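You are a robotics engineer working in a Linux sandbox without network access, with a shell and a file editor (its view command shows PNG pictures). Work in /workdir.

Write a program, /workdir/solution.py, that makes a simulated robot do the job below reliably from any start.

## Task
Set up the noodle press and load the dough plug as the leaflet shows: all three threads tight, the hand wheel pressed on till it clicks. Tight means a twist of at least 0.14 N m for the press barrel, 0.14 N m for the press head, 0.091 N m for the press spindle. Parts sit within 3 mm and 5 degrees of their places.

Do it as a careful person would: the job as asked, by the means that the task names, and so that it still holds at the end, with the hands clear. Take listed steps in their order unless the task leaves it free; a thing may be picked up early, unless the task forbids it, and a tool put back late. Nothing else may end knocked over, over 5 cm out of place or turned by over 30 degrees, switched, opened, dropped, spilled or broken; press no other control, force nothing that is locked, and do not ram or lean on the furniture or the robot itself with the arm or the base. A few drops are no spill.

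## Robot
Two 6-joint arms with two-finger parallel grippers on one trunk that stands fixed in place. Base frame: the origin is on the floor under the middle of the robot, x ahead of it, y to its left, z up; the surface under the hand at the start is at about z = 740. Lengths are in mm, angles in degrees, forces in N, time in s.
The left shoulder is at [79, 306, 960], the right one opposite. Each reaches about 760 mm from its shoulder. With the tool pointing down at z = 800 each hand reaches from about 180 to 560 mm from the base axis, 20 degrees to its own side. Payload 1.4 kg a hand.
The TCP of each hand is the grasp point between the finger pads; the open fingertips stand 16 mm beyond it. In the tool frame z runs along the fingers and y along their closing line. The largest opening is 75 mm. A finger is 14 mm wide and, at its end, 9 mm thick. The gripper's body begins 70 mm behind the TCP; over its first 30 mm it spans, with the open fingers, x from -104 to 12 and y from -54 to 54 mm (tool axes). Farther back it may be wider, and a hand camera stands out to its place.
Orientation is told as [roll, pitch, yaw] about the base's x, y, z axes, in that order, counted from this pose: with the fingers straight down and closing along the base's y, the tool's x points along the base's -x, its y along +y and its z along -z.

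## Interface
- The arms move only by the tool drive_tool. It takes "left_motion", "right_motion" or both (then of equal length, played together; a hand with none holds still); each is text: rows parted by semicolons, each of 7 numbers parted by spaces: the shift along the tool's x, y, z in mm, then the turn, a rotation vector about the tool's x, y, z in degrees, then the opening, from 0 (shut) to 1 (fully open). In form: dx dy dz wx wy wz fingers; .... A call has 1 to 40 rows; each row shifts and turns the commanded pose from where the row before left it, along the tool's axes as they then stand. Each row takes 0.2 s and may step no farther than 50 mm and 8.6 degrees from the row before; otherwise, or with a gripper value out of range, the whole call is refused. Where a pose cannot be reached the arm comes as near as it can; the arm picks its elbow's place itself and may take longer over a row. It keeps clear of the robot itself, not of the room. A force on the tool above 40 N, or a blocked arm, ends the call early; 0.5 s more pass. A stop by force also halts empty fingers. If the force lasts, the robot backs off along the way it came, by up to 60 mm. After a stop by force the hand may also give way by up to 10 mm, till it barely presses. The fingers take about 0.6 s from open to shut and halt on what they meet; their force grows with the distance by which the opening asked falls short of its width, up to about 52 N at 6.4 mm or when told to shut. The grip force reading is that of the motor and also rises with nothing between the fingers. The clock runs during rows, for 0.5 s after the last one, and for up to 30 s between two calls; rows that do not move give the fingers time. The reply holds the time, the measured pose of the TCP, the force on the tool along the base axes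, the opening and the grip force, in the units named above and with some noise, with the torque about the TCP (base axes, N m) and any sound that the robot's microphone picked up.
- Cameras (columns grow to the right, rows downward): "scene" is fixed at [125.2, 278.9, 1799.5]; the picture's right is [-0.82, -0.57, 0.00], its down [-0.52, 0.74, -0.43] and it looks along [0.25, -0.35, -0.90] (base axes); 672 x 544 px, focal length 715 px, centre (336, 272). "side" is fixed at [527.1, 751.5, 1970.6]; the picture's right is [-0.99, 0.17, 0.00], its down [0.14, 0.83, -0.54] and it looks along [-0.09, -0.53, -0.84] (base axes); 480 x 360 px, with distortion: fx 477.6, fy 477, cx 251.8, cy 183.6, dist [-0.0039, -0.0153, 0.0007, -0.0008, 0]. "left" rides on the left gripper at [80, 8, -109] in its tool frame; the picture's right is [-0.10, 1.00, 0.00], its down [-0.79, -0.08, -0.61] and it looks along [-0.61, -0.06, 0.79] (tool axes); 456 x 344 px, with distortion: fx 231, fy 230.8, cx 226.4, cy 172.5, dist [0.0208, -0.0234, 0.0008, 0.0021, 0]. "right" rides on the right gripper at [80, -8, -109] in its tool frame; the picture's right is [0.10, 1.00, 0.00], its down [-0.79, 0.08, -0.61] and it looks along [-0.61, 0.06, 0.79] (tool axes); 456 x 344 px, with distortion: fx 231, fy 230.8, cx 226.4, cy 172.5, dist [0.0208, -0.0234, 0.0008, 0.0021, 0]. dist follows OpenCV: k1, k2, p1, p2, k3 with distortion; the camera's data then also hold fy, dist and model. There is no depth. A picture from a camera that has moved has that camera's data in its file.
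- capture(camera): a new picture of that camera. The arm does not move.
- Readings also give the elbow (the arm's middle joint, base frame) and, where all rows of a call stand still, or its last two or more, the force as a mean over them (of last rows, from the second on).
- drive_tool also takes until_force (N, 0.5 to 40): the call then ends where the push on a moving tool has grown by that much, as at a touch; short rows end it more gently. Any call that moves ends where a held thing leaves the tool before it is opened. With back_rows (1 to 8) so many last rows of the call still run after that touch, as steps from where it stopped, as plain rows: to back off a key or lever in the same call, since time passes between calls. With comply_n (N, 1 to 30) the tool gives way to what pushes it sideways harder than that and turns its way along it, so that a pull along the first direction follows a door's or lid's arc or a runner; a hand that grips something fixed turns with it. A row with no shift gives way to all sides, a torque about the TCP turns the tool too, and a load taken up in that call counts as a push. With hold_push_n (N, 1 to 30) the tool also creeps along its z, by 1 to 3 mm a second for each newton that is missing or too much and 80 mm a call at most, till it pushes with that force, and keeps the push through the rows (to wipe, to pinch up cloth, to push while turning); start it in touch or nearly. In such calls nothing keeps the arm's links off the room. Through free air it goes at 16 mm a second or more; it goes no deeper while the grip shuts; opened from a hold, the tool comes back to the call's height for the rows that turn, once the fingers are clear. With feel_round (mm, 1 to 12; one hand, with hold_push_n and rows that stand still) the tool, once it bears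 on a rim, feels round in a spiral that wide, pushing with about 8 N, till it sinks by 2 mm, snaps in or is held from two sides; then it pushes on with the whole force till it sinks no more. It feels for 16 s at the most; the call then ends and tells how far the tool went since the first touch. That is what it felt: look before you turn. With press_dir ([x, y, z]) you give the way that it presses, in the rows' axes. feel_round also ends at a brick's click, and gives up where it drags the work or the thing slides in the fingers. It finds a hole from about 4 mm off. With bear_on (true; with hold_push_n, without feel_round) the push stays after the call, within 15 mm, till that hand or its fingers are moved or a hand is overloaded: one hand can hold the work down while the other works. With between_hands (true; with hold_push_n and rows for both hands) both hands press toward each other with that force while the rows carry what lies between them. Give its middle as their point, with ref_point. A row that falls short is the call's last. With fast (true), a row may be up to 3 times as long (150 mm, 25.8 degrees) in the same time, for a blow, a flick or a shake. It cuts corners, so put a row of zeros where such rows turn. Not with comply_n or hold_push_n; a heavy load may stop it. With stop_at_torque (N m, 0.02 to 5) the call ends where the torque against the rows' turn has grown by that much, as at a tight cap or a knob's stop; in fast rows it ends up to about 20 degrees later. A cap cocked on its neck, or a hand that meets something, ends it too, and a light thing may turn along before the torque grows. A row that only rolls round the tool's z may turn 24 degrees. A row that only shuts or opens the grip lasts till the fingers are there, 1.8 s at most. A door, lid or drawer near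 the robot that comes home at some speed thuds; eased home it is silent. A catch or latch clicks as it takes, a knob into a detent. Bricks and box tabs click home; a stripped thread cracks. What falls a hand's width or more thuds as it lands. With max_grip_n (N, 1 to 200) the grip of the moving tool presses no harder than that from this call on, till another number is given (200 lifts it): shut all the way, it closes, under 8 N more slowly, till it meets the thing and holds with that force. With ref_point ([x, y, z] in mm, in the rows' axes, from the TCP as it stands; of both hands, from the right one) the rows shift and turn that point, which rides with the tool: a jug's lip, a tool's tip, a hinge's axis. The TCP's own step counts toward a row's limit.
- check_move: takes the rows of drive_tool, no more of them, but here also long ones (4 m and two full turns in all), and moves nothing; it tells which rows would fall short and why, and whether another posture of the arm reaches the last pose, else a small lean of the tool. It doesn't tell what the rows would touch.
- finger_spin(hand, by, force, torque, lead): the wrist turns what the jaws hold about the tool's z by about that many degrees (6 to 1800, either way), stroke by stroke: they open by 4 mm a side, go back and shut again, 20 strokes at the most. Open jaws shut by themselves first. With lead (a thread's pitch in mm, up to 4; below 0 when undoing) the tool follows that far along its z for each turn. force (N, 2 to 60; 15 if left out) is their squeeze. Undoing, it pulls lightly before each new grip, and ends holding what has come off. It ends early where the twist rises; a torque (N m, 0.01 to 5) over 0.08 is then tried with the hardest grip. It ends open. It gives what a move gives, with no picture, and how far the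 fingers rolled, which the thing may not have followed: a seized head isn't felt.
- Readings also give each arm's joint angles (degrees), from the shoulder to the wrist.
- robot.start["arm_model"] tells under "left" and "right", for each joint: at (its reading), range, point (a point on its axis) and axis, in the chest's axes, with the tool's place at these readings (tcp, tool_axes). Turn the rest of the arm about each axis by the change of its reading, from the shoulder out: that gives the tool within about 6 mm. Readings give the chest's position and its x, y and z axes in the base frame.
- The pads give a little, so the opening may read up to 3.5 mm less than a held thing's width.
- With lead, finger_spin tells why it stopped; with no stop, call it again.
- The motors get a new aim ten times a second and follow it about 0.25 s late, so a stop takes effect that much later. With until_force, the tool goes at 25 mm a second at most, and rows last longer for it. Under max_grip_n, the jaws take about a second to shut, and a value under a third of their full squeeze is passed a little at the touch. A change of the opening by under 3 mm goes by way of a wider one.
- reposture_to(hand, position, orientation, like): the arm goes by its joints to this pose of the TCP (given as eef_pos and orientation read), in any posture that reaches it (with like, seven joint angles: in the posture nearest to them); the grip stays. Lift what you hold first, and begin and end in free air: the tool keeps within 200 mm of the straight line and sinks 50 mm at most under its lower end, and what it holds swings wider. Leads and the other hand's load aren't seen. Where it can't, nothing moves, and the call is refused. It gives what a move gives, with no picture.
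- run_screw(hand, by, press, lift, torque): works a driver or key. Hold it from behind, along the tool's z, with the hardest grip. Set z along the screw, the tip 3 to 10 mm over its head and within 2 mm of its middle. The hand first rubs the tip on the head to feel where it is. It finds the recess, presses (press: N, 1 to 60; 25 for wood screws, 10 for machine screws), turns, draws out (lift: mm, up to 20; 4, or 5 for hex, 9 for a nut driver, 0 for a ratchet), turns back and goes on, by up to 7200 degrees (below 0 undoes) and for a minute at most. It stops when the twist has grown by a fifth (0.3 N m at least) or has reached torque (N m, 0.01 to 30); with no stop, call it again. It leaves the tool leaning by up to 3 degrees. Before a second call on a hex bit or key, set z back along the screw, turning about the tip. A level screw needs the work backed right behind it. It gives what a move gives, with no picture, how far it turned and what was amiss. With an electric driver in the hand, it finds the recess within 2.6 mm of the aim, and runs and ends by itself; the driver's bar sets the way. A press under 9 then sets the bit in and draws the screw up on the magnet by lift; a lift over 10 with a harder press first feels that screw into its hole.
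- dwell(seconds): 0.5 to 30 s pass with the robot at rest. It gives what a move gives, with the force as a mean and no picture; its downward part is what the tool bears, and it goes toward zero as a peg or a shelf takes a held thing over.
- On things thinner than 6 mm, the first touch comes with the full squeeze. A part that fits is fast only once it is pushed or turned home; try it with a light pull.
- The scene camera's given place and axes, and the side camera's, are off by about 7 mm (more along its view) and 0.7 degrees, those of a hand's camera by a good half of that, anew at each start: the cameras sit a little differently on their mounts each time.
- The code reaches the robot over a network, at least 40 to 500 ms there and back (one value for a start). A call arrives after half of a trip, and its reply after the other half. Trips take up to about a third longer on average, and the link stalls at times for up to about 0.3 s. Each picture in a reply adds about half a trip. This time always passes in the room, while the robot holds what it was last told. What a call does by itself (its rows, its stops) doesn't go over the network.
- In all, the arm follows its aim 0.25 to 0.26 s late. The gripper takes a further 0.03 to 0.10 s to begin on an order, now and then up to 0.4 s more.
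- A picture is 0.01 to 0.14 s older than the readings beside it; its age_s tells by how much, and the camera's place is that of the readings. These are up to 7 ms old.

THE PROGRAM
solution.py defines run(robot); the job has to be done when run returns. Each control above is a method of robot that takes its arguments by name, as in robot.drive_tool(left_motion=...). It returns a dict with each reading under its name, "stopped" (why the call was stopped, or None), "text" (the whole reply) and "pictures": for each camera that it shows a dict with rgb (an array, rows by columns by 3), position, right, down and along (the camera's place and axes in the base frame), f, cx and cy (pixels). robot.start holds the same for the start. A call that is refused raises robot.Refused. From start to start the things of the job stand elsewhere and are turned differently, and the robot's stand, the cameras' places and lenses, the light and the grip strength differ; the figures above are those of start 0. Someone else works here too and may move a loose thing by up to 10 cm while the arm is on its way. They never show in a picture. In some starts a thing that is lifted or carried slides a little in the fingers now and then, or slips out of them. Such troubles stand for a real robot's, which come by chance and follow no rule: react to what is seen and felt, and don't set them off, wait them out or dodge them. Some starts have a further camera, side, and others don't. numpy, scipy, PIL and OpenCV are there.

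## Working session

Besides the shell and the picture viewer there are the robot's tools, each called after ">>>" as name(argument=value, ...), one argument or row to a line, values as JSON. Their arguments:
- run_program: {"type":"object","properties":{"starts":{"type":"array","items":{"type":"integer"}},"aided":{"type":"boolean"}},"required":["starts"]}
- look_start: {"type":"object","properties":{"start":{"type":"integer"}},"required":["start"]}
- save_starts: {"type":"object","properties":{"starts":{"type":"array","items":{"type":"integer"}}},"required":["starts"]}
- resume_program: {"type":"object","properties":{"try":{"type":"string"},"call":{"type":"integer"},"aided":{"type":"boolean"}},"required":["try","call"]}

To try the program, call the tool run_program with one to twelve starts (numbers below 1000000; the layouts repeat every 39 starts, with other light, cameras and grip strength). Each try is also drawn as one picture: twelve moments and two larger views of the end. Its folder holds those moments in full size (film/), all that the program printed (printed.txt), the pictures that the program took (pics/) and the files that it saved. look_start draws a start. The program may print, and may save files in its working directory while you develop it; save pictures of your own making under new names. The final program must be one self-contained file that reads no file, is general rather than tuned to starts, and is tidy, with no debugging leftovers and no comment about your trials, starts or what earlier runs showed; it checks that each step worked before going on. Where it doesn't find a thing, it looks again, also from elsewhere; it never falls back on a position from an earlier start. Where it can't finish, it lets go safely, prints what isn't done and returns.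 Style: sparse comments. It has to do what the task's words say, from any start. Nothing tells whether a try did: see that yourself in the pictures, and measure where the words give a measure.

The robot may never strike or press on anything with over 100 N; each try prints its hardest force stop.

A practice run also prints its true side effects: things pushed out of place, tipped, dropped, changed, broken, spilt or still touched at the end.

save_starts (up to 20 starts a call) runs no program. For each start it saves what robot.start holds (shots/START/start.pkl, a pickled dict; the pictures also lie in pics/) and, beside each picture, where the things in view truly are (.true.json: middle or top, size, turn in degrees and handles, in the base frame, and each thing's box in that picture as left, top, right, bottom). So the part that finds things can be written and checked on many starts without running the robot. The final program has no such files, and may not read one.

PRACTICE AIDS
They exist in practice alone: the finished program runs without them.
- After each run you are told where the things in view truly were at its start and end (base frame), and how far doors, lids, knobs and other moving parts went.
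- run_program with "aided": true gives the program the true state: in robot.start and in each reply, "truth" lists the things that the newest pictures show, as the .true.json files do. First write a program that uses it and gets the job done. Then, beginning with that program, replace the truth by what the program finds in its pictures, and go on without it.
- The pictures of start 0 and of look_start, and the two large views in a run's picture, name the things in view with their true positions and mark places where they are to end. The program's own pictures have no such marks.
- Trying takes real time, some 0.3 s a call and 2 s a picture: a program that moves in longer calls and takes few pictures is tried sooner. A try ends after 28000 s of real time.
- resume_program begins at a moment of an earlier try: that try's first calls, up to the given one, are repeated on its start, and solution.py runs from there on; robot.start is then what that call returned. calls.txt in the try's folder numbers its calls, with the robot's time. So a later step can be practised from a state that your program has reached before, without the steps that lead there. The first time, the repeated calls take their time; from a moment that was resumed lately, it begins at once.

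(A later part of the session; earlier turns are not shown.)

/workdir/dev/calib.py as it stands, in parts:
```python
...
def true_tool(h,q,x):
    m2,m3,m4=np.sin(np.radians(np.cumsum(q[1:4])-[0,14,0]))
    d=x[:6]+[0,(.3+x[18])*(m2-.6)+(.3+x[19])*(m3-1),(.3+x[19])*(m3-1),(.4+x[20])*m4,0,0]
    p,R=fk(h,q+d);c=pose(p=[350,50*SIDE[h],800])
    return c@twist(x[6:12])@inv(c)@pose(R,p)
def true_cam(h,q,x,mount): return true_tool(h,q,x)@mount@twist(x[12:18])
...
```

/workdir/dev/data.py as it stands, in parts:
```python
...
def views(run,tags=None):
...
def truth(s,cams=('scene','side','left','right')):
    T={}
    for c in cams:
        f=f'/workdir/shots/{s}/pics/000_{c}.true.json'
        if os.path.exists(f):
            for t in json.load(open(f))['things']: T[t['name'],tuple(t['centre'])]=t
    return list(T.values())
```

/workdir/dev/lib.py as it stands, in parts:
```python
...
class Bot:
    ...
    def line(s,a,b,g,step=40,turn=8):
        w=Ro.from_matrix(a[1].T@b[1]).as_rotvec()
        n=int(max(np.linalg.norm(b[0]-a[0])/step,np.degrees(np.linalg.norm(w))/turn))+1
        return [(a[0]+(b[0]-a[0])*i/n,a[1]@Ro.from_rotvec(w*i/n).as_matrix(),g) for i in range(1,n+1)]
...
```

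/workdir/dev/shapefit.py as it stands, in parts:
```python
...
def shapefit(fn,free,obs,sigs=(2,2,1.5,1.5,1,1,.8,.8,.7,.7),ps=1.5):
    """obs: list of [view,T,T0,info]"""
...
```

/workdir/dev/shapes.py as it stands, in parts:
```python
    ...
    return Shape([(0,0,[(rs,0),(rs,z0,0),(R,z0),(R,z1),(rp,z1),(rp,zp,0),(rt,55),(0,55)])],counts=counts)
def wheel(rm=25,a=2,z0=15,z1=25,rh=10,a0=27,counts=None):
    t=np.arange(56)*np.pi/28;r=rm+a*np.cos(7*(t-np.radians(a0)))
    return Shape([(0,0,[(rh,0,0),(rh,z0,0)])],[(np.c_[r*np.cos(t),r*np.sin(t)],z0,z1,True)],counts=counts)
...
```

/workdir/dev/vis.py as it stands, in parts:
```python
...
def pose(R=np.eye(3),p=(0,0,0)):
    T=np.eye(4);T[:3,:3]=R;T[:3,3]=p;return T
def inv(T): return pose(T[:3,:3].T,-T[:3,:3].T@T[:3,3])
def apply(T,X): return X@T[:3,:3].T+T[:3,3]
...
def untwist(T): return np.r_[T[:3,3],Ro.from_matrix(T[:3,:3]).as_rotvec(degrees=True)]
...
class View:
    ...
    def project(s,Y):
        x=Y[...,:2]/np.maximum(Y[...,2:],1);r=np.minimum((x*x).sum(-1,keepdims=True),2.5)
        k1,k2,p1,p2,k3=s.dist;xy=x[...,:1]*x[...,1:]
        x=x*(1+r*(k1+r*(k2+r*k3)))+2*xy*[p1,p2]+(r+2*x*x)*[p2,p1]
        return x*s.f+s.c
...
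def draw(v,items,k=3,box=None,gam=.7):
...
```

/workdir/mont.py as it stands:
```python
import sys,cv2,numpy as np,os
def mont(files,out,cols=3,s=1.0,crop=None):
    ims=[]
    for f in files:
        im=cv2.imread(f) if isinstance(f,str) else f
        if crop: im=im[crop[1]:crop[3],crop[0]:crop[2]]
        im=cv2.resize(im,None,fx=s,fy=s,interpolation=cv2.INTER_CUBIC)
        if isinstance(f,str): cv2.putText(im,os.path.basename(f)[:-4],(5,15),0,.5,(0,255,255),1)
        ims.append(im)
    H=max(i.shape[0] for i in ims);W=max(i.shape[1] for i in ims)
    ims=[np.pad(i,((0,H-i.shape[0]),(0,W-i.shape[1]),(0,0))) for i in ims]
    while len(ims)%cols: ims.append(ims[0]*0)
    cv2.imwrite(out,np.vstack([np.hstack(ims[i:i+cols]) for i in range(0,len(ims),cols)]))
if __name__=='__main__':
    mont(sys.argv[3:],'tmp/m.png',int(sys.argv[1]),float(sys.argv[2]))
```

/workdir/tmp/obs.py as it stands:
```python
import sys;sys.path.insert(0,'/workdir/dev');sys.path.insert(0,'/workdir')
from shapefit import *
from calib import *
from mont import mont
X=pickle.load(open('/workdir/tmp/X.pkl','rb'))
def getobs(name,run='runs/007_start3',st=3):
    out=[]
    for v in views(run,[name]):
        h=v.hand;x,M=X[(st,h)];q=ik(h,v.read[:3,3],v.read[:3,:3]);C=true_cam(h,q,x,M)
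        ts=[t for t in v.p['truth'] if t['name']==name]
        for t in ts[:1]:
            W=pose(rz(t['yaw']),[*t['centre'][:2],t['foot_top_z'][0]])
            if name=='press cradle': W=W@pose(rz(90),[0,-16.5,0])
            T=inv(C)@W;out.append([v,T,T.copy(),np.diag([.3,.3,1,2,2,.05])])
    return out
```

>>> run_program(
  starts=[3],
  aided=true,
)

```text
start 3: the program ran to its end; ended at 28 s after 25 calls; force stops 0; side effects: none; picture: runs/020_start3/film.png
truly, at the start (base frame, mm): press foot middle [300.0, -40.0, 756.0], turned 88.0 degrees; noodle dish middle [294.0, 192.0, 754.0], turned 100.0 degrees; press leg middle [470.0, 243.0, 790.0], turned -99.0 degrees; press leg middle [462.0, 194.0, 790.0], turned -99.0 degrees; press leg middle [454.0, 145.0, 790.0], turned -99.0 degrees; press cradle middle [295.0, 343.0, 748.0], turned 20.0 degrees; noodle die middle [448.0, 25.0, 749.0], turned 106.0 degrees; dough plug middle [381.0, -448.0, 760.0], turned -166.0 degrees; piston middle [356.0, -297.0, 755.0], turned -99.0 degrees; press barrel middle [473.0, -350.0, 778.0], turned -48.0 degrees; press head middle [452.0, -129.0, 757.0], turned 126.0 degrees; press spindle middle [351.0, 97.0, 767.0], turned 127.0 degrees; hand wheel middle [324.0, -179.0, 753.0], turned 81.0 degrees; pin rack middle [458.0, 169.0, 753.0], turned -99.0 degrees; dough saucer middle [264.0, -430.0, 747.0], turned -90.0 degrees; leaflet middle [616.0, -20.0, 873.0], turned -90.0 degrees
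truly, at the end (base frame, mm): press foot middle [300.0, -40.0, 756.0], turned 88.0 degrees; noodle dish middle [294.0, 192.0, 754.0], turned 100.0 degrees; press leg middle [470.0, 243.0, 790.0], turned -99.0 degrees; press leg middle [462.0, 194.0, 790.0], turned -99.0 degrees; press leg middle [454.0, 145.0, 790.0], turned -99.0 degrees; press cradle middle [295.0, 343.0, 748.0], turned 20.0 degrees; noodle die middle [448.0, 25.0, 749.0], turned 106.0 degrees; dough plug middle [381.0, -448.0, 760.0], turned -166.0 degrees; piston middle [356.0, -297.0, 755.0], turned -99.0 degrees; press barrel middle [473.0, -350.0, 778.0], turned -48.0 degrees; press head middle [452.0, -129.0, 757.0], turned 126.0 degrees; press spindle middle [351.0, 97.0, 767.0], turned 127.0 degrees; hand wheel middle [324.0, -179.0, 753.0], turned 81.0 degrees; pin rack middle [458.0, 169.0, 753.0], turned -99.0 degrees; leaflet middle [616.0, -20.0, 873.0], turned -90.0 degrees; dough saucer middle [264.0, -430.0, 747.0], turned -90.0 degrees
220, -300, 800] 0 0 [  0.     2.37 148.06  29.57  90.     0.  ] every row is in reach
[200, -300, 800] 0 0 [  0.    -1.96 152.41  29.55  90.     0.  ] right hand would fall short: row 1 (row 1: the arm would meet the robot's body; short by 81.0 mm and 12.0 degrees; no clear posture reaches the last pose from here; it does with the tool turned by [-11.0, 11.0, 0.0] degrees about the base axes)
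[200, -300, 800] 0 -15 [  0.    14.23 140.22  40.55  90.     0.  ] every row is in reach
[200, -300, 800] 80 0 [ 16.36  -9.28 158.65  30.63  90.   -63.64] right hand would fall short: row 1 (row 1: the arm would meet the robot's body; short by 49.0 mm and 18.0 degrees; no clear posture reaches the last pose from here)
[170, -300, 800] 80 0 [ 20.22 -17.57 164.13  33.44  90.   -59.78] right hand would fall short: row 1 (row 1: the arm would meet the robot's body; short by 79.0 mm and 27.0 degrees; no clear posture reaches the last pose from here)
[250, -300, 800] 0 15 [  0.    -5.94 154.93  16.01  90.     0.  ] every row is in reach
[280, -300, 800] 0 30 [  0.   -10.62 163.04  -2.42  90.     0.  ] right hand would fall short: row 1 (row 1: the arm would meet the robot's body; short by 24.0 mm and 1.0 degrees; no clear posture reaches the last pose from here; it does with the tool turned by [-9.0, 11.0, -5.0] degrees about the base axes)
[200, -300, 950] 0 0 [  0.   -19.37 127.39  71.97  90.     0.  ] every row is in reach
[150, -130, 800] 60 0 [ 61.71   8.77 140.72  30.51  90.     1.71] right hand would fall short: row 1 (row 1: the arm would meet the robot's body; short by 74.0 mm and 24.0 degrees; no clear posture reaches the last pose from here)
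[150, -500, 800] -60 0 [-64.81  13.72 134.34  31.94  90.    -4.81] right hand would fall short: row 1 (row 1: the arm would meet the robot's body; short by 231.0 mm and 36.0 degrees; another posture of the arm reaches the last pose)
[250, 0, 800] 60 0 [57.91 37.82 96.5  45.68 90.   -2.09] right hand would fall short: row 1 (row 1: the arm would meet the other arm; short by 16.0 mm and 5.0 degrees; no clear posture reaches the last pose from here; it does with the tool turned by [-7.0, -13.0, 0.0] degrees about the base axes)
[200, 50, 800] 60 0 [67.34 41.97 89.16 48.87 90.    7.34] right hand would fall short: row 1 (row 1: the arm would meet the robot's body; short by 49.0 mm and 13.0 degrees; no clear posture reaches the last pose from here)
dict_keys(['stopped', 'text', 'right hand would fall short', 'truth', 'pictures'])
```

```bash
cd /workdir; cat > tmp/g.py <<'E'
from obs import *
V=views('runs/020_start3',['see']);ims=[]
for v in V:
    x,M=X[(3,'left')];C=true_cam('left',ik('left',v.read[:3,3],v.read[:3,:3]),x,M)
    r=v.p['last'];q=ik('right',np.array(r['right_eef_pos']),rot(r['right_orientation']));T=inv(C)@true_tool('right',q,X[(3,'right')][0])
    k=3;im=cv2.resize((255*(v.rgb[:,:,::-1]/255)**.6).astype(np.uint8),None,fx=k,fy=k,interpolation=cv2.INTER_CUBIC)
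    def box(lo,hi,col):
        P=np.array([[a,b,c] for a in(lo[0],hi[0]) for b in(lo[1],hi[1]) for c in(lo[2],hi[2])]);U=(v.project(apply(T,P))*k+1).astype(int)
        for i in range(8):
            for j in(1,2,4):
                if not i&j: cv2.line(im,tuple(U[i]),tuple(U[i+j]),col,1,cv2.LINE_AA)
    box((-104,-54,-100),(12,54,-70),(0,255,0));box((-74,-30,-196),(-14,30,-100),(0,255,255));box((60,-29,-135),(105,13,-95),(255,0,255))
    c=(v.project(apply(T,np.array([-20,0,-100.])))*k).astype(int)
    ims.append(cv2.getRectSubPix(im,(620,620),(float(c[0]),float(c[1])))[::-1,::-1].copy())
mont([ims[i] for i in(0,1,2,4)],'tmp/m.png',2,1)
E
python tmp/g.py
```

```text
(no output)
```

View /workdir/tmp/m.png

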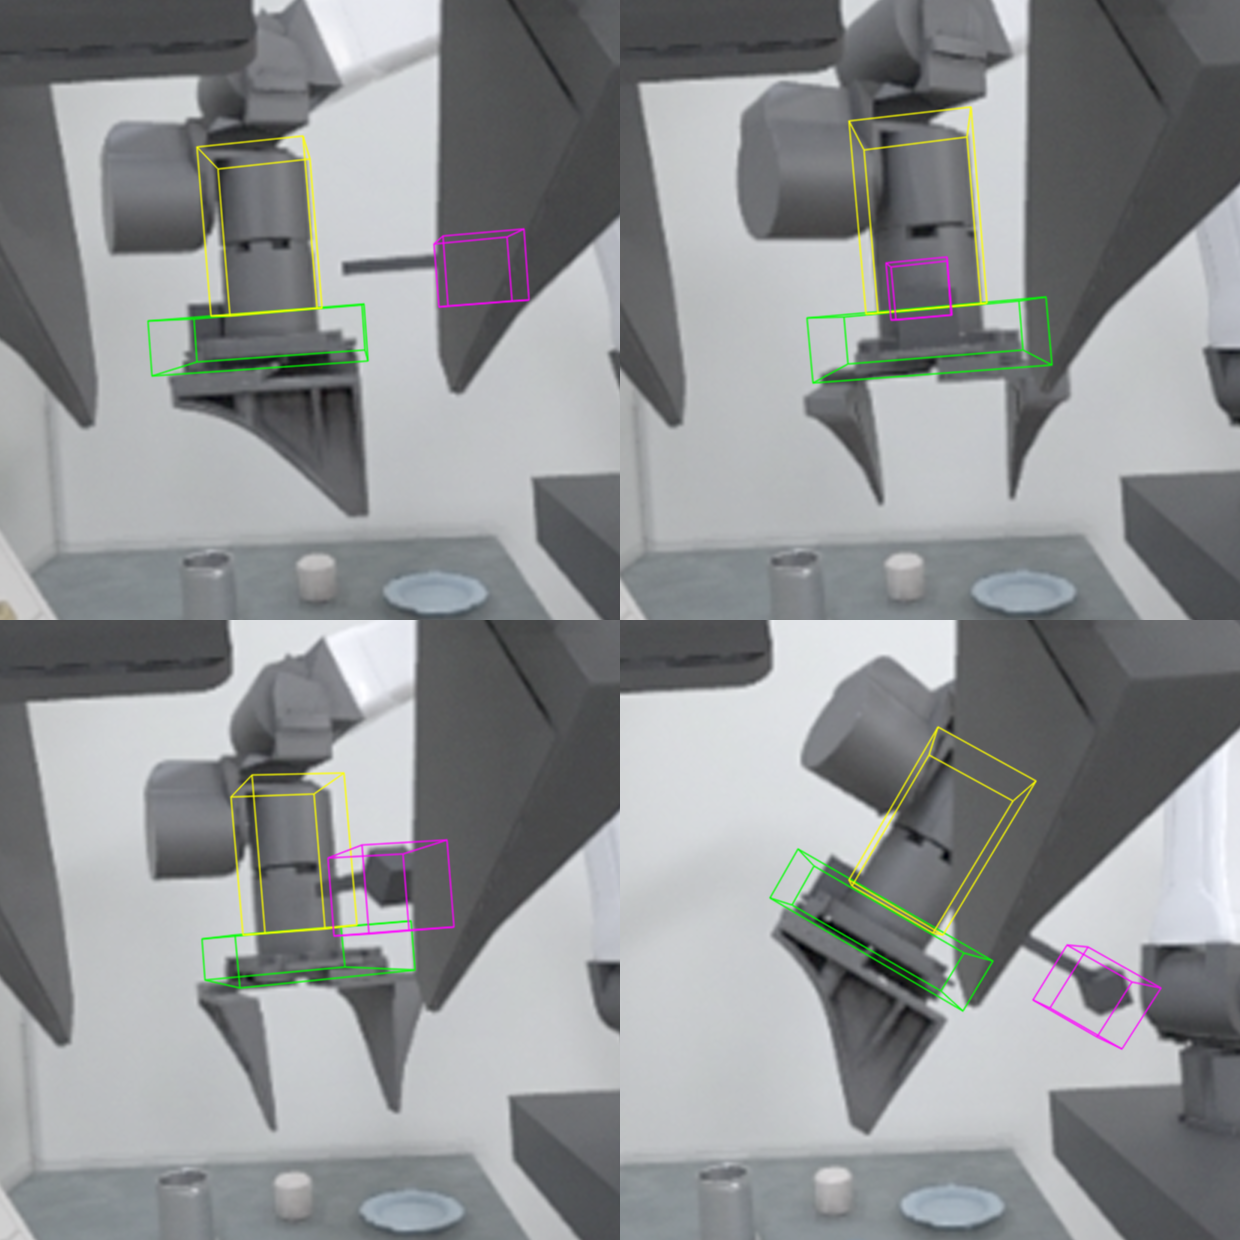

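```bash
cd /workdir; python - <<'E'
s=open('dev/shapes.py').read()
s=s.replace("def wheel(rm=25,a=2,z0=15,z1=25,rh=10,a0=27,counts=None):\n    t=np.arange(56)*np.pi/28;r=rm+a*np.cos(7*(t-np.radians(a0)))","def wheel(rm=25.5,a=1.3,z0=16,z1=25,rh=10,a0=27,b=0,counts=None):\n    t=np.arange(56)*np.pi/28;r=rm+a*np.cos(7*t)+b*np.cos(14*t);t=t+np.radians(a0)")
open('dev/shapes.py','w').write(s)
E
cat > tmp/t3.py <<'E'
from obs import *
ims=[]
O=getobs('hand wheel')
for o in O:
    o[3]=np.diag([.3,.3,1,2,2,1])
sh=shapefit(wheel,['rm','a','z0','z1','a0','b'],O,sigs=(3,3,2,2,2,1.5,1.5,1,1,.8,.8,.7,.7),ps=3)
print(np.array([untwist(inv(o[2])@o[1]) for o in O]))
for o in O[:4]: ims.append(draw(o[0],[(sh,o[1])],k=5,box=330,gam=.5))
O=getobs('noodle die');sh=shapefit(die,['z0','z1','R'],O)
ims.append(draw(O[0][0],[(sh,O[0][1])],k=5,box=330))
O=[]
for v in views('runs/007_start3',['press leg']):
    x,M=X[(3,'left')];C=true_cam('left',ik('left',v.read[:3,3],v.read[:3,:3]),x,M);T=inv(C)@pose(rz(-99),[458,169,740]);O.append([v,T,T.copy(),np.diag([.3,.3,1,2,2,1])])
sh=shapefit(rack,['L','W'],O)
for o in O[:3]: ims.append(draw(o[0],[(sh,o[1])],k=3,box=330))
mont(ims,'tmp/m.png',4,1)
from data import truth
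print([t for t in truth(3) if t['name'] in('dough saucer','leaflet')])
E
python tmp/t3.py
```

```text
wheel [0.56 0.78] rm=27.16,a=0.55,z0=19.71,z1=22.29,a0=23.87,b=-0.39
[[ 1.16  0.27  0.37 -0.36  0.18 -0.29]
 [-0.18 -0.75 -0.28 -0.22  0.36 -0.03]
 [-0.85 -0.51  0.61 -0.02 -0.41 -0.17]
 [-0.82 -1.   -0.57 -0.29  0.46  0.26]
 [-0.63  0.24 -0.02 -0.11 -0.13 -0.12]]
die [0.87 0.34] z0=1.15,z1=16.73,R=21.01
rack [0.79 0.34] L=100.65,W=30.29
[{'name': 'dough saucer', 'centre': [264.0, -430.0, 747.0], 'size': [100.0, 100.0, 14.0], 'yaw': -90.0, 'tilt': 0, 'foot_top_z': [740.0, 754.0], 'box': [19, -5, 68, 9]}, {'name': 'leaflet', 'centre': [616.0, -20.0, 873.0], 'size': [420.0, 193.0, 265.0], 'yaw': -90.0, 'tilt': 0, 'foot_top_z': [740.0, 1005.0], 'box': [181, 171, 449, 352]}]
```

```bash
cd /workdir; ls; ls dev tmp runs; wc -l dev/*.py; cat dev/kin.py dev/vis.py
```

```text
dev
mont.py
pics
runs
shots
solution.py
start0
tmp
dev:
__pycache__
arm.py
calib.py
data.py
ex.py
hand.py
kin.py
lib.py
shapefit.py
shapes.py
vis.py

runs:
003_start7
004_start0
005_start1
005_start3
006_start1
006_start12
006_start19
006_start3
007_start10
007_start3
008_start3
009_start3
010_start3
011_start3
012_start3
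013_start3
014_start3
015_start3
016_start3
017_start3
018_start3
019_start3
020_start3

tmp:
X.pkl
cal.pkl
err.py
err2.py
fing.pkl
fing.py
fr.py
g.py
k.py
lay.py
m.png
m1.png
obs.py
reach.py
s0.png
s0l.png
show.py
stat.py
t.py
t2.py
t3.py
   96 dev/arm.py
   24 dev/calib.py
   34 dev/data.py
   43 dev/ex.py
   31 dev/hand.py
   35 dev/kin.py
   54 dev/lib.py
   46 dev/shapefit.py
   29 dev/shapes.py
  158 dev/vis.py
  550 total
import numpy as np
from scipy.spatial.transform import Rotation as Ro
R0=np.diag([-1.,1,-1])
def rot(rpy): return Ro.from_euler('xyz',rpy,degrees=True).as_matrix()@R0
def rpy(R): return Ro.from_matrix(R@R0).as_euler('xyz',degrees=True)
def rx(a): c,s=np.cos(np.radians(a)),np.sin(np.radians(a)); return np.array([[1,0,0],[0,c,-s],[0,s,c]])
def ry(a): c,s=np.cos(np.radians(a)),np.sin(np.radians(a)); return np.array([[c,0,s],[0,1,0],[-s,0,c]])
def rz(a): c,s=np.cos(np.radians(a)),np.sin(np.radians(a)); return np.array([[c,-s,0],[s,c,0],[0,0,1]])
SIDE={'left':1,'right':-1}
LO=np.array([-148,-88,2,-88,2,-118.]);HI=np.array([173,118,175,88,178,118.])
G=np.array([74.25,166.05,44.0])
def fk(h,q,G=G):
    s=SIDE[h]
    R=rz(-s*q[0]);p=np.array([60,300*s,960.])+R@[20,0,0]
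    R=R@ry(q[1]);p=p+R@[0,0,264]
    R=R@ry(q[2]);p=p+R@[-60,0,245]
    R=R@ry(q[3]);p=p+R@[0,0,G[0]]
    R=R@rx(-s*(q[4]-90))@rz(-s*q[5])
    return p+R@[G[2],0,G[1]],R
def ik(h,p,R):
    s=SIDE[h]
    w=p-R@[G[2],0,G[1]]-[60,300*s,960]
    a=np.degrees(np.arctan2(w[1],w[0]));M=rz(-a)@R
    tot=np.degrees(np.arctan2(M[0,2],M[2,2]))%360
    M=ry(-tot)@M
    b=np.degrees(np.arctan2(-M[1,2],M[2,2]));M=rx(-b)@M
    c=np.degrees(np.arctan2(M[1,0],M[0,0]))
    r=np.hypot(w[0],w[1])-20-G[0]*np.sin(np.radians(tot));z=w[2]-G[0]*np.cos(np.radians(tot))
    L=np.hypot(245,60);k=(r*r+z*z-264**2-L*L)/(2*264*L)
    if abs(k)>1: return None
    e=np.arccos(k)
    q2=np.degrees(np.arctan2(r,z)-np.arctan2(L*np.sin(e),264+L*np.cos(e)))
    q3=np.degrees(e+np.arctan2(60,245))
    return np.array([-s*a,q2,q3,tot-q2-q3,90-s*b,-s*c])
def jq(r,h): return np.delete(r[h+'_joint angles'],2)
import numpy as np,cv2
from scipy.spatial.transform import Rotation as Ro
from kin import rx,ry,rz
def pose(R=np.eye(3),p=(0,0,0)):
    T=np.eye(4);T[:3,:3]=R;T[:3,3]=p;return T
def inv(T): return pose(T[:3,:3].T,-T[:3,:3].T@T[:3,3])
def apply(T,X): return X@T[:3,:3].T+T[:3,3]
def twist(v): return pose(Ro.from_rotvec(v[3:],degrees=True).as_matrix(),v[:3])
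def untwist(T): return np.r_[T[:3,3],Ro.from_matrix(T[:3,:3]).as_rotvec(degrees=True)]
def unit(v): return v/(np.linalg.norm(v,axis=-1,keepdims=True)+1e-12)

class Shape:
    """Turned bodies (x, y, profile of r, z) and flat slabs (outline, z0, z1)."""
    def __init__(s,bodies,slabs=(),counts=None):
        s.bodies=[(np.array([x,y,0.]),np.array([v[:2] for v in p],float),[len(v)==2 for v in p]) for x,y,p in bodies]
        s.slabs=[(np.array(o,float),a,b,closed) for o,a,b,closed in slabs]
        X,T=[],[];s.counts=[]
        def cnt(n):
            s.counts.append(counts[len(s.counts)] if counts else n);return s.counts[-1]
        for c,prof,sharp in s.bodies:
            for (r,z),e in zip(prof,sharp):
                if r>0 and e:
                    n=cnt(int(np.clip(r*2.5,16,130)));a=(np.arange(n)+.5)*2*np.pi/n
                    X.append(c+np.c_[r*np.cos(a),r*np.sin(a),np.full(n,z)]);T.append(np.c_[-np.sin(a),np.cos(a),np.zeros(n)])
        out=[np.zeros((sum(map(len,X)),3))]
        for o,z0,z1,closed in s.slabs:
            for i in range(len(o)):
                a,b=o[i],o[(i+1)%len(o)]
                if not closed and i%2: continue
                n=cnt(int(np.linalg.norm(b-a)/3)+1);f=(np.arange(n)[:,None]+.5)/n;t=unit(b-a)
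                for z,k in((z1,0),(z0,1)):
                    X.append(np.c_[a+(b-a)*f,np.full(n,z)]);T.append(np.tile([*t,0],(n,1)));out.append(np.tile([t[1]*k,-t[0]*k,0],(n,1)))
        s.X,s.T,s.out=np.vstack(X),np.vstack(T),np.vstack(out)
        s.seg=np.array([[*c[:2],*a,*b] for c,p,_ in s.bodies for a,b in zip(p,p[1:])])
        rows=[]
        for g in s.seg:
            n=cnt(int(abs(g[5]-g[3])/2))
            rows+=[[*g,(i+.5)/n,k] for i in range(n) for k in(1,-1)]
        s.flank=np.array(rows).reshape(-1,8)
    def edges(s,eye):
        x,y,r0,z0,r1,z1,f,k=s.flank.T
        r,z=r0+(r1-r0)*f,z0+(z1-z0)*f
        c=(r+(r1-r0)/(z1-z0)*(eye[2]-z))/np.hypot(eye[0]-x,eye[1]-y)
        a=np.arctan2(eye[1]-y,eye[0]-x)+k*np.arccos(np.clip(c,-1,1))
        X=np.c_[x+r*np.cos(a),y+r*np.sin(a),z];T=unit(np.c_[(r1-r0)*np.cos(a),(r1-r0)*np.sin(a),z1-z0])
        ok=np.r_[((eye-s.X)*s.out).sum(1)>=0,(abs(c)<.9)&(z1>z0)]
        return np.vstack([s.X,X]),np.vstack([s.T,T]),ok
    def hides(s,X,eye,near=.6):
        d=unit(eye-X);x,y,r0,z0,r1,z1=s.seg.T
        px,py,pz=X[:,:1]-x,X[:,1:2]-y,X[:,2:]
        dx,dy,dz=d[:,:1],d[:,1:2],d[:,2:]
        flat=abs(z1-z0)<1e-6
        k=(r1-r0)/np.where(flat,1,z1-z0);r=r0+k*(pz-z0)
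        A=dx*dx+dy*dy-(k*dz)**2;B=px*dx+py*dy-r*k*dz;D=B*B-A*(px*px+py*py-r*r)
        hit=np.zeros(A.shape,bool)
        with np.errstate(all='ignore'):
            for sign in(1,-1):
                t=(-B+sign*np.sqrt(D))/A;z=pz+t*dz
                hit|=~flat&(t>near)&((z-z0)*(z-z1)<=0)
            t=(z0-pz)/dz;r=np.hypot(px+t*dx,py+t*dy)
            hit|=flat&(t>near)&((r-r0)*(r-r1)<=0)
            hit=hit.any(1)
            for o,z0,z1,_ in s.slabs:
                for z in(z1,(z0+z1)/2):
                    t=(z-X[:,2])/d[:,2];P=X[:,None,:2]+t[:,None,None]*d[:,None,:2]-o;e=np.roll(o,-1,0)-o
                    cross=(P[...,1]*(P[...,1]-e[:,1])<0)&(P[...,0]<e[:,0]*P[...,1]/e[:,1])
                    hit|=(t>(near if z==z1 else 1e9))&(cross.sum(1)%2==1)
        return hit

class View:
    def __init__(s,pic):
        s.rgb=pic['rgb'];s.h,s.w=s.rgb.shape[:2]
        s.T=pose(Ro.from_matrix(np.c_[pic['right'],pic['down'],pic['along']]).as_matrix(),pic['position'])
        s.f=np.array([pic['f'],pic.get('fy',pic['f'])]);s.c=np.array([pic['cx'],pic['cy']])
        s.dist=np.array(pic.get('dist',np.zeros(5)),float)
        s.im=cv2.GaussianBlur(np.sqrt(s.rgb.astype(np.float32)+8)*20,(0,0),.6)
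        s.blind=None
    def project(s,Y):
        x=Y[...,:2]/np.maximum(Y[...,2:],1);r=np.minimum((x*x).sum(-1,keepdims=True),2.5)
        k1,k2,p1,p2,k3=s.dist;xy=x[...,:1]*x[...,1:]
        x=x*(1+r*(k1+r*(k2+r*k3)))+2*xy*[p1,p2]+(r+2*x*x)*[p2,p1]
        return x*s.f+s.c
    def inside(s,uv,m=3): return (uv[...,0]>m)&(uv[...,0]<s.w-1-m)&(uv[...,1]>m)&(uv[...,1]<s.h-1-m)
    def outline(s,shape,T,others=(),full=False):
        """Visible edge points of shape at T (camera frame): points, pixels, normals."""
        eye=inv(T)[:3,3];X,D,ok=shape.edges(eye)
        Y=apply(T,X);uv=s.project(Y)
        ok&=s.inside(uv)&(Y[:,2]>20)
        if s.blind is not None: ok[ok]=~s.blind(Y[ok],uv[ok])
        ok[ok]=~shape.hides(X[ok],eye)
        for sh,U in others:
            V=inv(U);ok[ok]=~sh.hides(apply(V,Y[ok]),V[:3,3],1.5)
        t=s.project(Y[ok]+.1*D[ok]@T[:3,:3].T)-uv[ok]
        res=X[ok],uv[ok],unit(t)[:,::-1]*[1,-1]
        return (*res,ok) if full else res
    def peaks(s,uv,n,reach):
        """Edge candidates along the normals: offsets and strengths."""
        o=np.arange(-reach-1,reach+1.1,.5);t=n[:,::-1]*[1,-1]
        P=(uv[:,None]+o[:,None]*n[:,None]).astype(np.float32)
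        c=sum(cv2.remap(s.im,P+np.float32(k*t[:,None]),None,cv2.INTER_CUBIC,borderMode=cv2.BORDER_REPLICATE) for k in(-1.2,0,1.2))/3
        g=np.linalg.norm(c[:,2:]-c[:,:-2],axis=2)
        a,b,e=g[:,:-2],g[:,1:-1],g[:,2:]
        top=(b>a)&(b>=e)
        off=o[2:-2]+.25*(a-e)/np.where(top,a-2*b+e,-1)*top
        return off,np.where(top,b**2/(b**2+25),0)*np.sqrt(b/(b+20))
    def slopes(s,T,X,n):
        """Shift along the normals (px) per mm of the points, in the shape's axes."""
        Y=apply(T,X);uv=s.project(Y)
        return np.stack([((s.project(Y+.1*T[:3,k])-uv)*n).sum(1)*10 for k in range(3)],1)
def jac(g,X): return np.c_[g,np.cross(X,g)*np.pi/180]
def assign(off,st,pred,sig):
    L=st*np.exp(-.5*((off-pred[:,None])/sig)**2)
    tot=L.sum(1)+1e-12
    return (L*off).sum(1)/tot,tot/(tot+.08)
def refine(v,shape,T,info,others=(),sigs=(3,2,1.3,.9,.7),T0=None):
    """Fit the pose T (shape in camera); info is the prior's information about T0."""
    T0=T if T0 is None else T0
    for sig in sigs:
        X,uv,n=v.outline(shape,T,others)
        if len(X)<8: return T,np.zeros((6,6)),0,0
        off,st=v.peaks(uv,n,int(2.5*sig+1.5));J=jac(v.slopes(T,X,n),X)
        e0=untwist(inv(T0)@T);d=np.zeros(6)
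        for _ in range(5):
            y,w=assign(off,st,J@d,sig)
            H=(J.T*w)@J/max(sig,1)**2
            d=np.linalg.solve(H+info,(J.T*w)@y/max(sig,1)**2-info@e0)
        T=T@twist(d)
    return T,H,w.mean(),len(X)
def draw(v,items,k=3,box=None,gam=.7):
    im=cv2.resize((255*(v.rgb[:,:,::-1]/255)**gam).astype(np.uint8),None,fx=k,fy=k,interpolation=cv2.INTER_CUBIC)
    U=[]
    for i,(sh,T) in enumerate(items):
        X,uv,n=v.outline(sh,T,items[:i]+items[i+1:]);U.append(uv)
        for p in uv: cv2.circle(im,tuple(np.round(((p+.5)*k-.5)*8).astype(int)),6,(0,255,0),-1,cv2.LINE_AA,3)
    if box:
        uv=np.vstack(U)
        if not len(uv): return np.zeros((box,box,3),np.uint8)
        c=(uv.min(0)+uv.max(0))/2*k;r=(uv.max(0)-uv.min(0)).max()*k*.56
        im=cv2.resize(cv2.getRectSubPix(im,(int(2*r),int(2*r)),tuple(c)),(box,box),interpolation=cv2.INTER_AREA)
    return im
def responses(v):
    if not hasattr(v,'resp'):
        gx,gy=cv2.Sobel(v.im,-1,1,0)/8,cv2.Sobel(v.im,-1,0,1)/8
        a,b,c=(gx*gx).sum(2),(gx*gy).sum(2),(gy*gy).sum(2)
        t=np.arange(12)[:,None,None]*np.float32(np.pi/12)
        g=np.sqrt(np.maximum(a*np.cos(t)**2+2*b*np.cos(t)*np.sin(t)+c*np.sin(t)**2,0)).astype(np.float32)
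        v.resp=np.maximum(g-1.5*np.roll(g,6,0),-.3*g)/(g+4)
    return v.resp
def shift_search(v,shape,T,reach,others=()):
    """Best picture shift of the outline; gives the moved pose and its score."""
    X,uv,n=v.outline(shape,T,others)
    if len(X)<8: return T,0
    R=np.pad(responses(v),((0,0),(reach,reach),(reach,reach)))
    b=np.round(np.arctan2(n[:,1],n[:,0])/np.pi*12).astype(int)%12
    S=sum(R[k,y:y+2*reach+1,x:x+2*reach+1] for k,(x,y) in zip(b,np.round(uv).astype(int)))/len(X)
    y,x=np.unravel_index(S.argmax(),S.shape)
    T=T.copy();T[:2,3]+=(np.array([x,y])-reach)/v.f*apply(T,X)[:,2].mean()
    return T,S.max()
```

```bash
cd /workdir; cat dev/hand.py dev/calib.py dev/shapes.py dev/data.py
```

```text
from vis import *
from kin import *
FINGER=np.array([[-42.6,2.1,-29.5],[-7.55,.2,11.05],[5.75,.8,16.95],[8.6,2.6,13.4],[9.35,7.05,-14.45],[8.8,22.95,-50.95],[5.15,25.65,-68.65],
 [-52.6,1.85,-41.65],[-5.7,-.85,12.5],[5.9,.05,16.6],[9,1.35,12.8],[9.25,5.95,-14],[9.45,23.2,-55.6],[7.85,24.55,-64.15]])
FINGER+=[-1.2,0,-.6]
def fingers(h,w):
    F=FINGER+[0,w/2,0];F[:7,1]*=SIDE[h];F[7:,1]*=-SIDE[h];return F[:7],F[7:]
class Fingers:
    def __init__(s,h,w):
        X,D=[],[]
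        for F in fingers(h,w):
            for a,b,n in zip(F,F[1:],(22,7,2,10,30,12)):
                X.append(a+(b-a)*np.linspace(.1,.9,n)[:,None]);D.append(np.tile(unit(b-a),(n,1)))
        s.X,s.D=np.vstack(X),np.vstack(D)
    def edges(s,eye): return s.X,s.D,np.ones(len(s.X),bool)
    def hides(s,X,eye,near=0): return np.zeros(len(X),bool)
def blind(v,h,w,mount):
    T=inv(mount);m=np.zeros((v.h,v.w),np.uint8)
    P=[v.project(apply(T,F)) for F in fingers(h,w)]
    for p in P: cv2.fillPoly(m,[np.round(np.vstack([p,[[p[-1,0],v.h],[p[0,0],v.h]]])).astype(np.int32)],1)
    cv2.fillPoly(m,[np.round(v.project(apply(T,np.array([[12,-56,-62],[12,56,-62],[30,45,-92],[30,-45,-92.]])))).astype(np.int32)],1)
    m=cv2.dilate(m,np.ones((5,5),np.uint8));v.mask=m
    def f(Y,uv):
        i=np.round(uv).astype(int);return (m[i[:,1],i[:,0]]>0)&(apply(mount,Y)[:,0]<11)
    v.blind=f
def fit_mount(views,h,M0):
    info=np.diag([1/12,1/6,1/20,8,8,8]);T0=inv(M0);T=T0
    for v,w in views:
        T,H,q,n=refine(v,Fingers(h,w),T,info,sigs=(7,5,4,3,2,1.3,1,.8) if T is T0 else (1.3,1,.8),T0=T0)
        info=info+H;T0=T
    return inv(T)
from hand import *
SPREAD=np.array([1,1,1,2,2,4, 6,6,4,.7,.7,.4, .6,.6,.6,.12,.12,.12, .6,.6,.6])
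def true_tool(h,q,x):
    m2,m3,m4=np.sin(np.radians(np.cumsum(q[1:4])-[0,14,0]))
    d=x[:6]+[0,(.3+x[18])*(m2-.6)+(.3+x[19])*(m3-1),(.3+x[19])*(m3-1),(.4+x[20])*m4,0,0]
    p,R=fk(h,q+d);c=pose(p=[350,50*SIDE[h],800])
    return c@twist(x[6:12])@inv(c)@pose(R,p)
def true_cam(h,q,x,mount): return true_tool(h,q,x)@mount@twist(x[12:18])
def adjust(h,mount,obs,x,fixed=None):
    """obs: (q,key,W,T,H); W start pose of thing key."""
    keys={};W=[]
    for o in obs:
        if o[1] not in keys: keys[o[1]]=len(W);W.append(o[2])
    y=np.zeros((len(W),3));pr=np.r_[1/SPREAD**2,np.tile([4,4,4] if fixed else [1e-3,1e-3,1e-3],len(W))]
    N=np.diag([.3,.3,.3,.02,.02,.02]);x=x.copy()
    for it in range(6):
        A=np.diag(pr);g=-pr*np.r_[x,y.ravel()];chi=[]
        for q,k,_,T,H in obs:
            i=keys[k];f=lambda z:untwist(inv(T)@inv(true_cam(h,q,z[:21],mount))@W[i]@twist([z[21],z[22],0,0,0,z[23]]))
            z=np.r_[x,y[i]];e=f(z);J=np.stack([(f(z+.01*d)-e)*100 for d in np.eye(24)],1)
            He=H@np.linalg.inv(np.eye(6)+N@H);c=e@He@e;chi.append(c);He=He/(1+c/(12 if it>1 else 200))
            idx=np.r_[0:21,21+3*i:24+3*i];A[np.ix_(idx,idx)]+=J.T@He@J;g[idx]-=J.T@He@e
        d=np.linalg.solve(A,g);x+=d[:21];y+=d[21:].reshape(-1,3)
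    return x,np.array(chi)
from vis import *
def three(r,a0=0): return [(r*np.cos(a),r*np.sin(a)) for a in np.radians([a0,a0+120,a0+240])]
def foot(t=14,tz=12,ri=32.5,ro=36,rh=18,rb=66,br=11.7,hr=6.3,hc=7.8,hz=30.6,top=32,a0=90,R=85,counts=None):
    return Shape([(0,0,[(R,0,0),(R,tz),(83,t,0),(ro,t,0),(ro,rh),(ri,rh),(ri,t,0),(0,t)])]+[(x,y,[(br,t),(br,top),(hc,top,0),(hr,hz),(hr,t,0)]) for x,y in three(rb,a0)],counts=counts)
def spindle(rs=4.6,z0=29,z1=43,rp=4.45,zp=51,rt=3.2,R=13,counts=None):
    return Shape([(0,0,[(rs,0),(rs,z0,0),(R,z0),(R,z1),(rp,z1),(rp,zp,0),(rt,55),(0,55)])],counts=counts)
def wheel(rm=25.5,a=1.3,z0=16,z1=25,rh=10,a0=27,b=0,counts=None):
    t=np.arange(56)*np.pi/28;r=rm+a*np.cos(7*t)+b*np.cos(14*t);t=t+np.radians(a0)
    return Shape([(0,0,[(rh,0,0),(rh,z0,0)])],[(np.c_[r*np.cos(t),r*np.sin(t)],z0,z1,True)],counts=counts)
def head(R=29,z1=24.2,rb=11,hc=6.4,hr=5.1,hz=32.5,counts=None):
    return Shape([(0,0,[(R,0),(R,z1),(rb,z1),(rb,34),(hc,34),(hr,hz),(hr,20,0)])],counts=counts)
def piston(R=21,z1=11,rs=9,zt=28.5,counts=None):
    return Shape([(0,0,[(R,0),(R,z1),(rs,z1),(rs,zt),(0,30)])],counts=counts)
def barrel(R=29,z1=15,ro=24.5,ri=21.6,zt=77,counts=None):
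    return Shape([(0,0,[(R,0),(R,z1),(ro,z1),(ro,zt),(ri,zt),(ri,5,0)])],counts=counts)
def cradle(R=30,z1=8,ro=24.8,ri=21.5,zl=7.5,rl=16.8,wa=8,za=8,re=12,ze=8,hr=4.9,rb=66,zt=17,a0=0,counts=None):
    arms=[(np.array([[R-1,-wa],[rb-9,-wa],[rb-9,wa],[R-1,wa]])@rz(a+a0)[:2,:2].T,0,za,False) for a in(0,120,240)]
    return Shape([(0,0,[(R,0),(R,z1),(ro,z1,0),(ro,zt),(ri,zt),(ri,zl,0),(rl,zl),(rl,0,0)])]+[(x,y,[(re,0),(re,ze),(hr,ze),(hr,0,0)]) for x,y in three(rb,a0)],arms,counts=counts)
def dish(R=45.5,zt=27.7,rb=31,ri=28,zi=5.4,counts=None):
    return Shape([(0,0,[(rb,0),(R,zt),(ri,zi),(0,zi)])],counts=counts)
def leg(R=6,z1=76,rp=4.4,zp=83,rt=2,counts=None):
    return Shape([(0,0,[(R,0),(R,z1),(rp,z1,0),(rp,zp,0),(rt,89),(0,89)])],counts=counts)
def plug(R=19,z0=4,z1=36,rt=15,counts=None):
    return Shape([(0,0,[(17,0,0),(R,z0),(R,z1),(rt,40),(0,40)])],counts=counts)
def die(R=21,z0=1,z1=17,rh=12,a0=0,counts=None):
    return Shape([(0,0,[(20,0,0),(R,z0),(R,z1),(20,18,0),(0,18)])],counts=counts)
def rack(L=100,W=30,counts=None):
    return Shape([(x,0,[(7,26),(6.5,20,0)]) for x in(-75,-25,25,75)],[([(-L,-W),(L,-W),(L,W),(-L,W)],0,26,True)],counts=counts)
FN={'press foot':foot,'press spindle':spindle,'hand wheel':wheel,'press head':head,'piston':piston,'press barrel':barrel,'press cradle':cradle,'noodle dish':dish,'press leg':leg,'dough plug':plug,'noodle die':die,'pin rack':rack}
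import pickle,json,cv2,numpy as np,glob,os
def pics(run):
    L=pickle.load(open(f'{run}/log.pkl','rb'));out=[]
    F=sorted([f for f in glob.glob(f'{run}/pics/*.png') if not os.path.basename(f).startswith('000')],key=lambda f:int(os.path.basename(f).split('_')[0]))
    C=[l for l in L if l['name']=='capture'];F=F[-len(C):];assert len(F)==len(C),(len(F),len(C))
    for l,f in zip(C,F):
        c=l['k']['camera'];p=dict(l['r']['pictures'][c]);assert c in f
        p['file']=f;p['hand']=c;p['tag']=l['tag'];p['last']=l['last'];p['truth']=l['r'].get('truth');p['n']=l['n']
        out.append(p)
    return out
def load(p):
    p=dict(p);p['rgb']=cv2.imread(p['file'])[:,:,::-1].copy();return p
from hand import *
def views(run,tags=None):
    P=pics(run);out=[]
    for h in SIDE:
        Q=[p for p in P if p['hand']==h]
        if not Q: continue
        tool=lambda p:pose(rot(p['last'][h+'_orientation']),p['last'][h+'_eef_pos'])
        op=[p for p in Q if p['last'][h+'_grip_width']>70][:5]
        V=[(View(load(p)),p['last'][h+'_grip_width']) for p in op]
        d=pickle.load(open(f"shots/{run.split('start')[-1]}/start.pkl",'rb'));M0=inv(pose(rot(d[h+'_orientation']),d[h+'_eef_pos']))@View(d['pictures'][h]).T
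        M=fit_mount(V,h,M0)
        for p in Q:
            if tags and p['tag'] not in tags: continue
            v=View(load(p));v.p=p;v.hand=h;v.mount=M;v.read=v.T@inv(M0);v.given=M0;v.T=v.read@M;blind(v,h,p['last'][h+'_grip_width'],M);out.append(v)
    return out
def truth(s,cams=('scene','side','left','right')):
    T={}
    for c in cams:
        f=f'/workdir/shots/{s}/pics/000_{c}.true.json'
        if os.path.exists(f):
            for t in json.load(open(f))['things']: T[t['name'],tuple(t['centre'])]=t
    return list(T.values())
```

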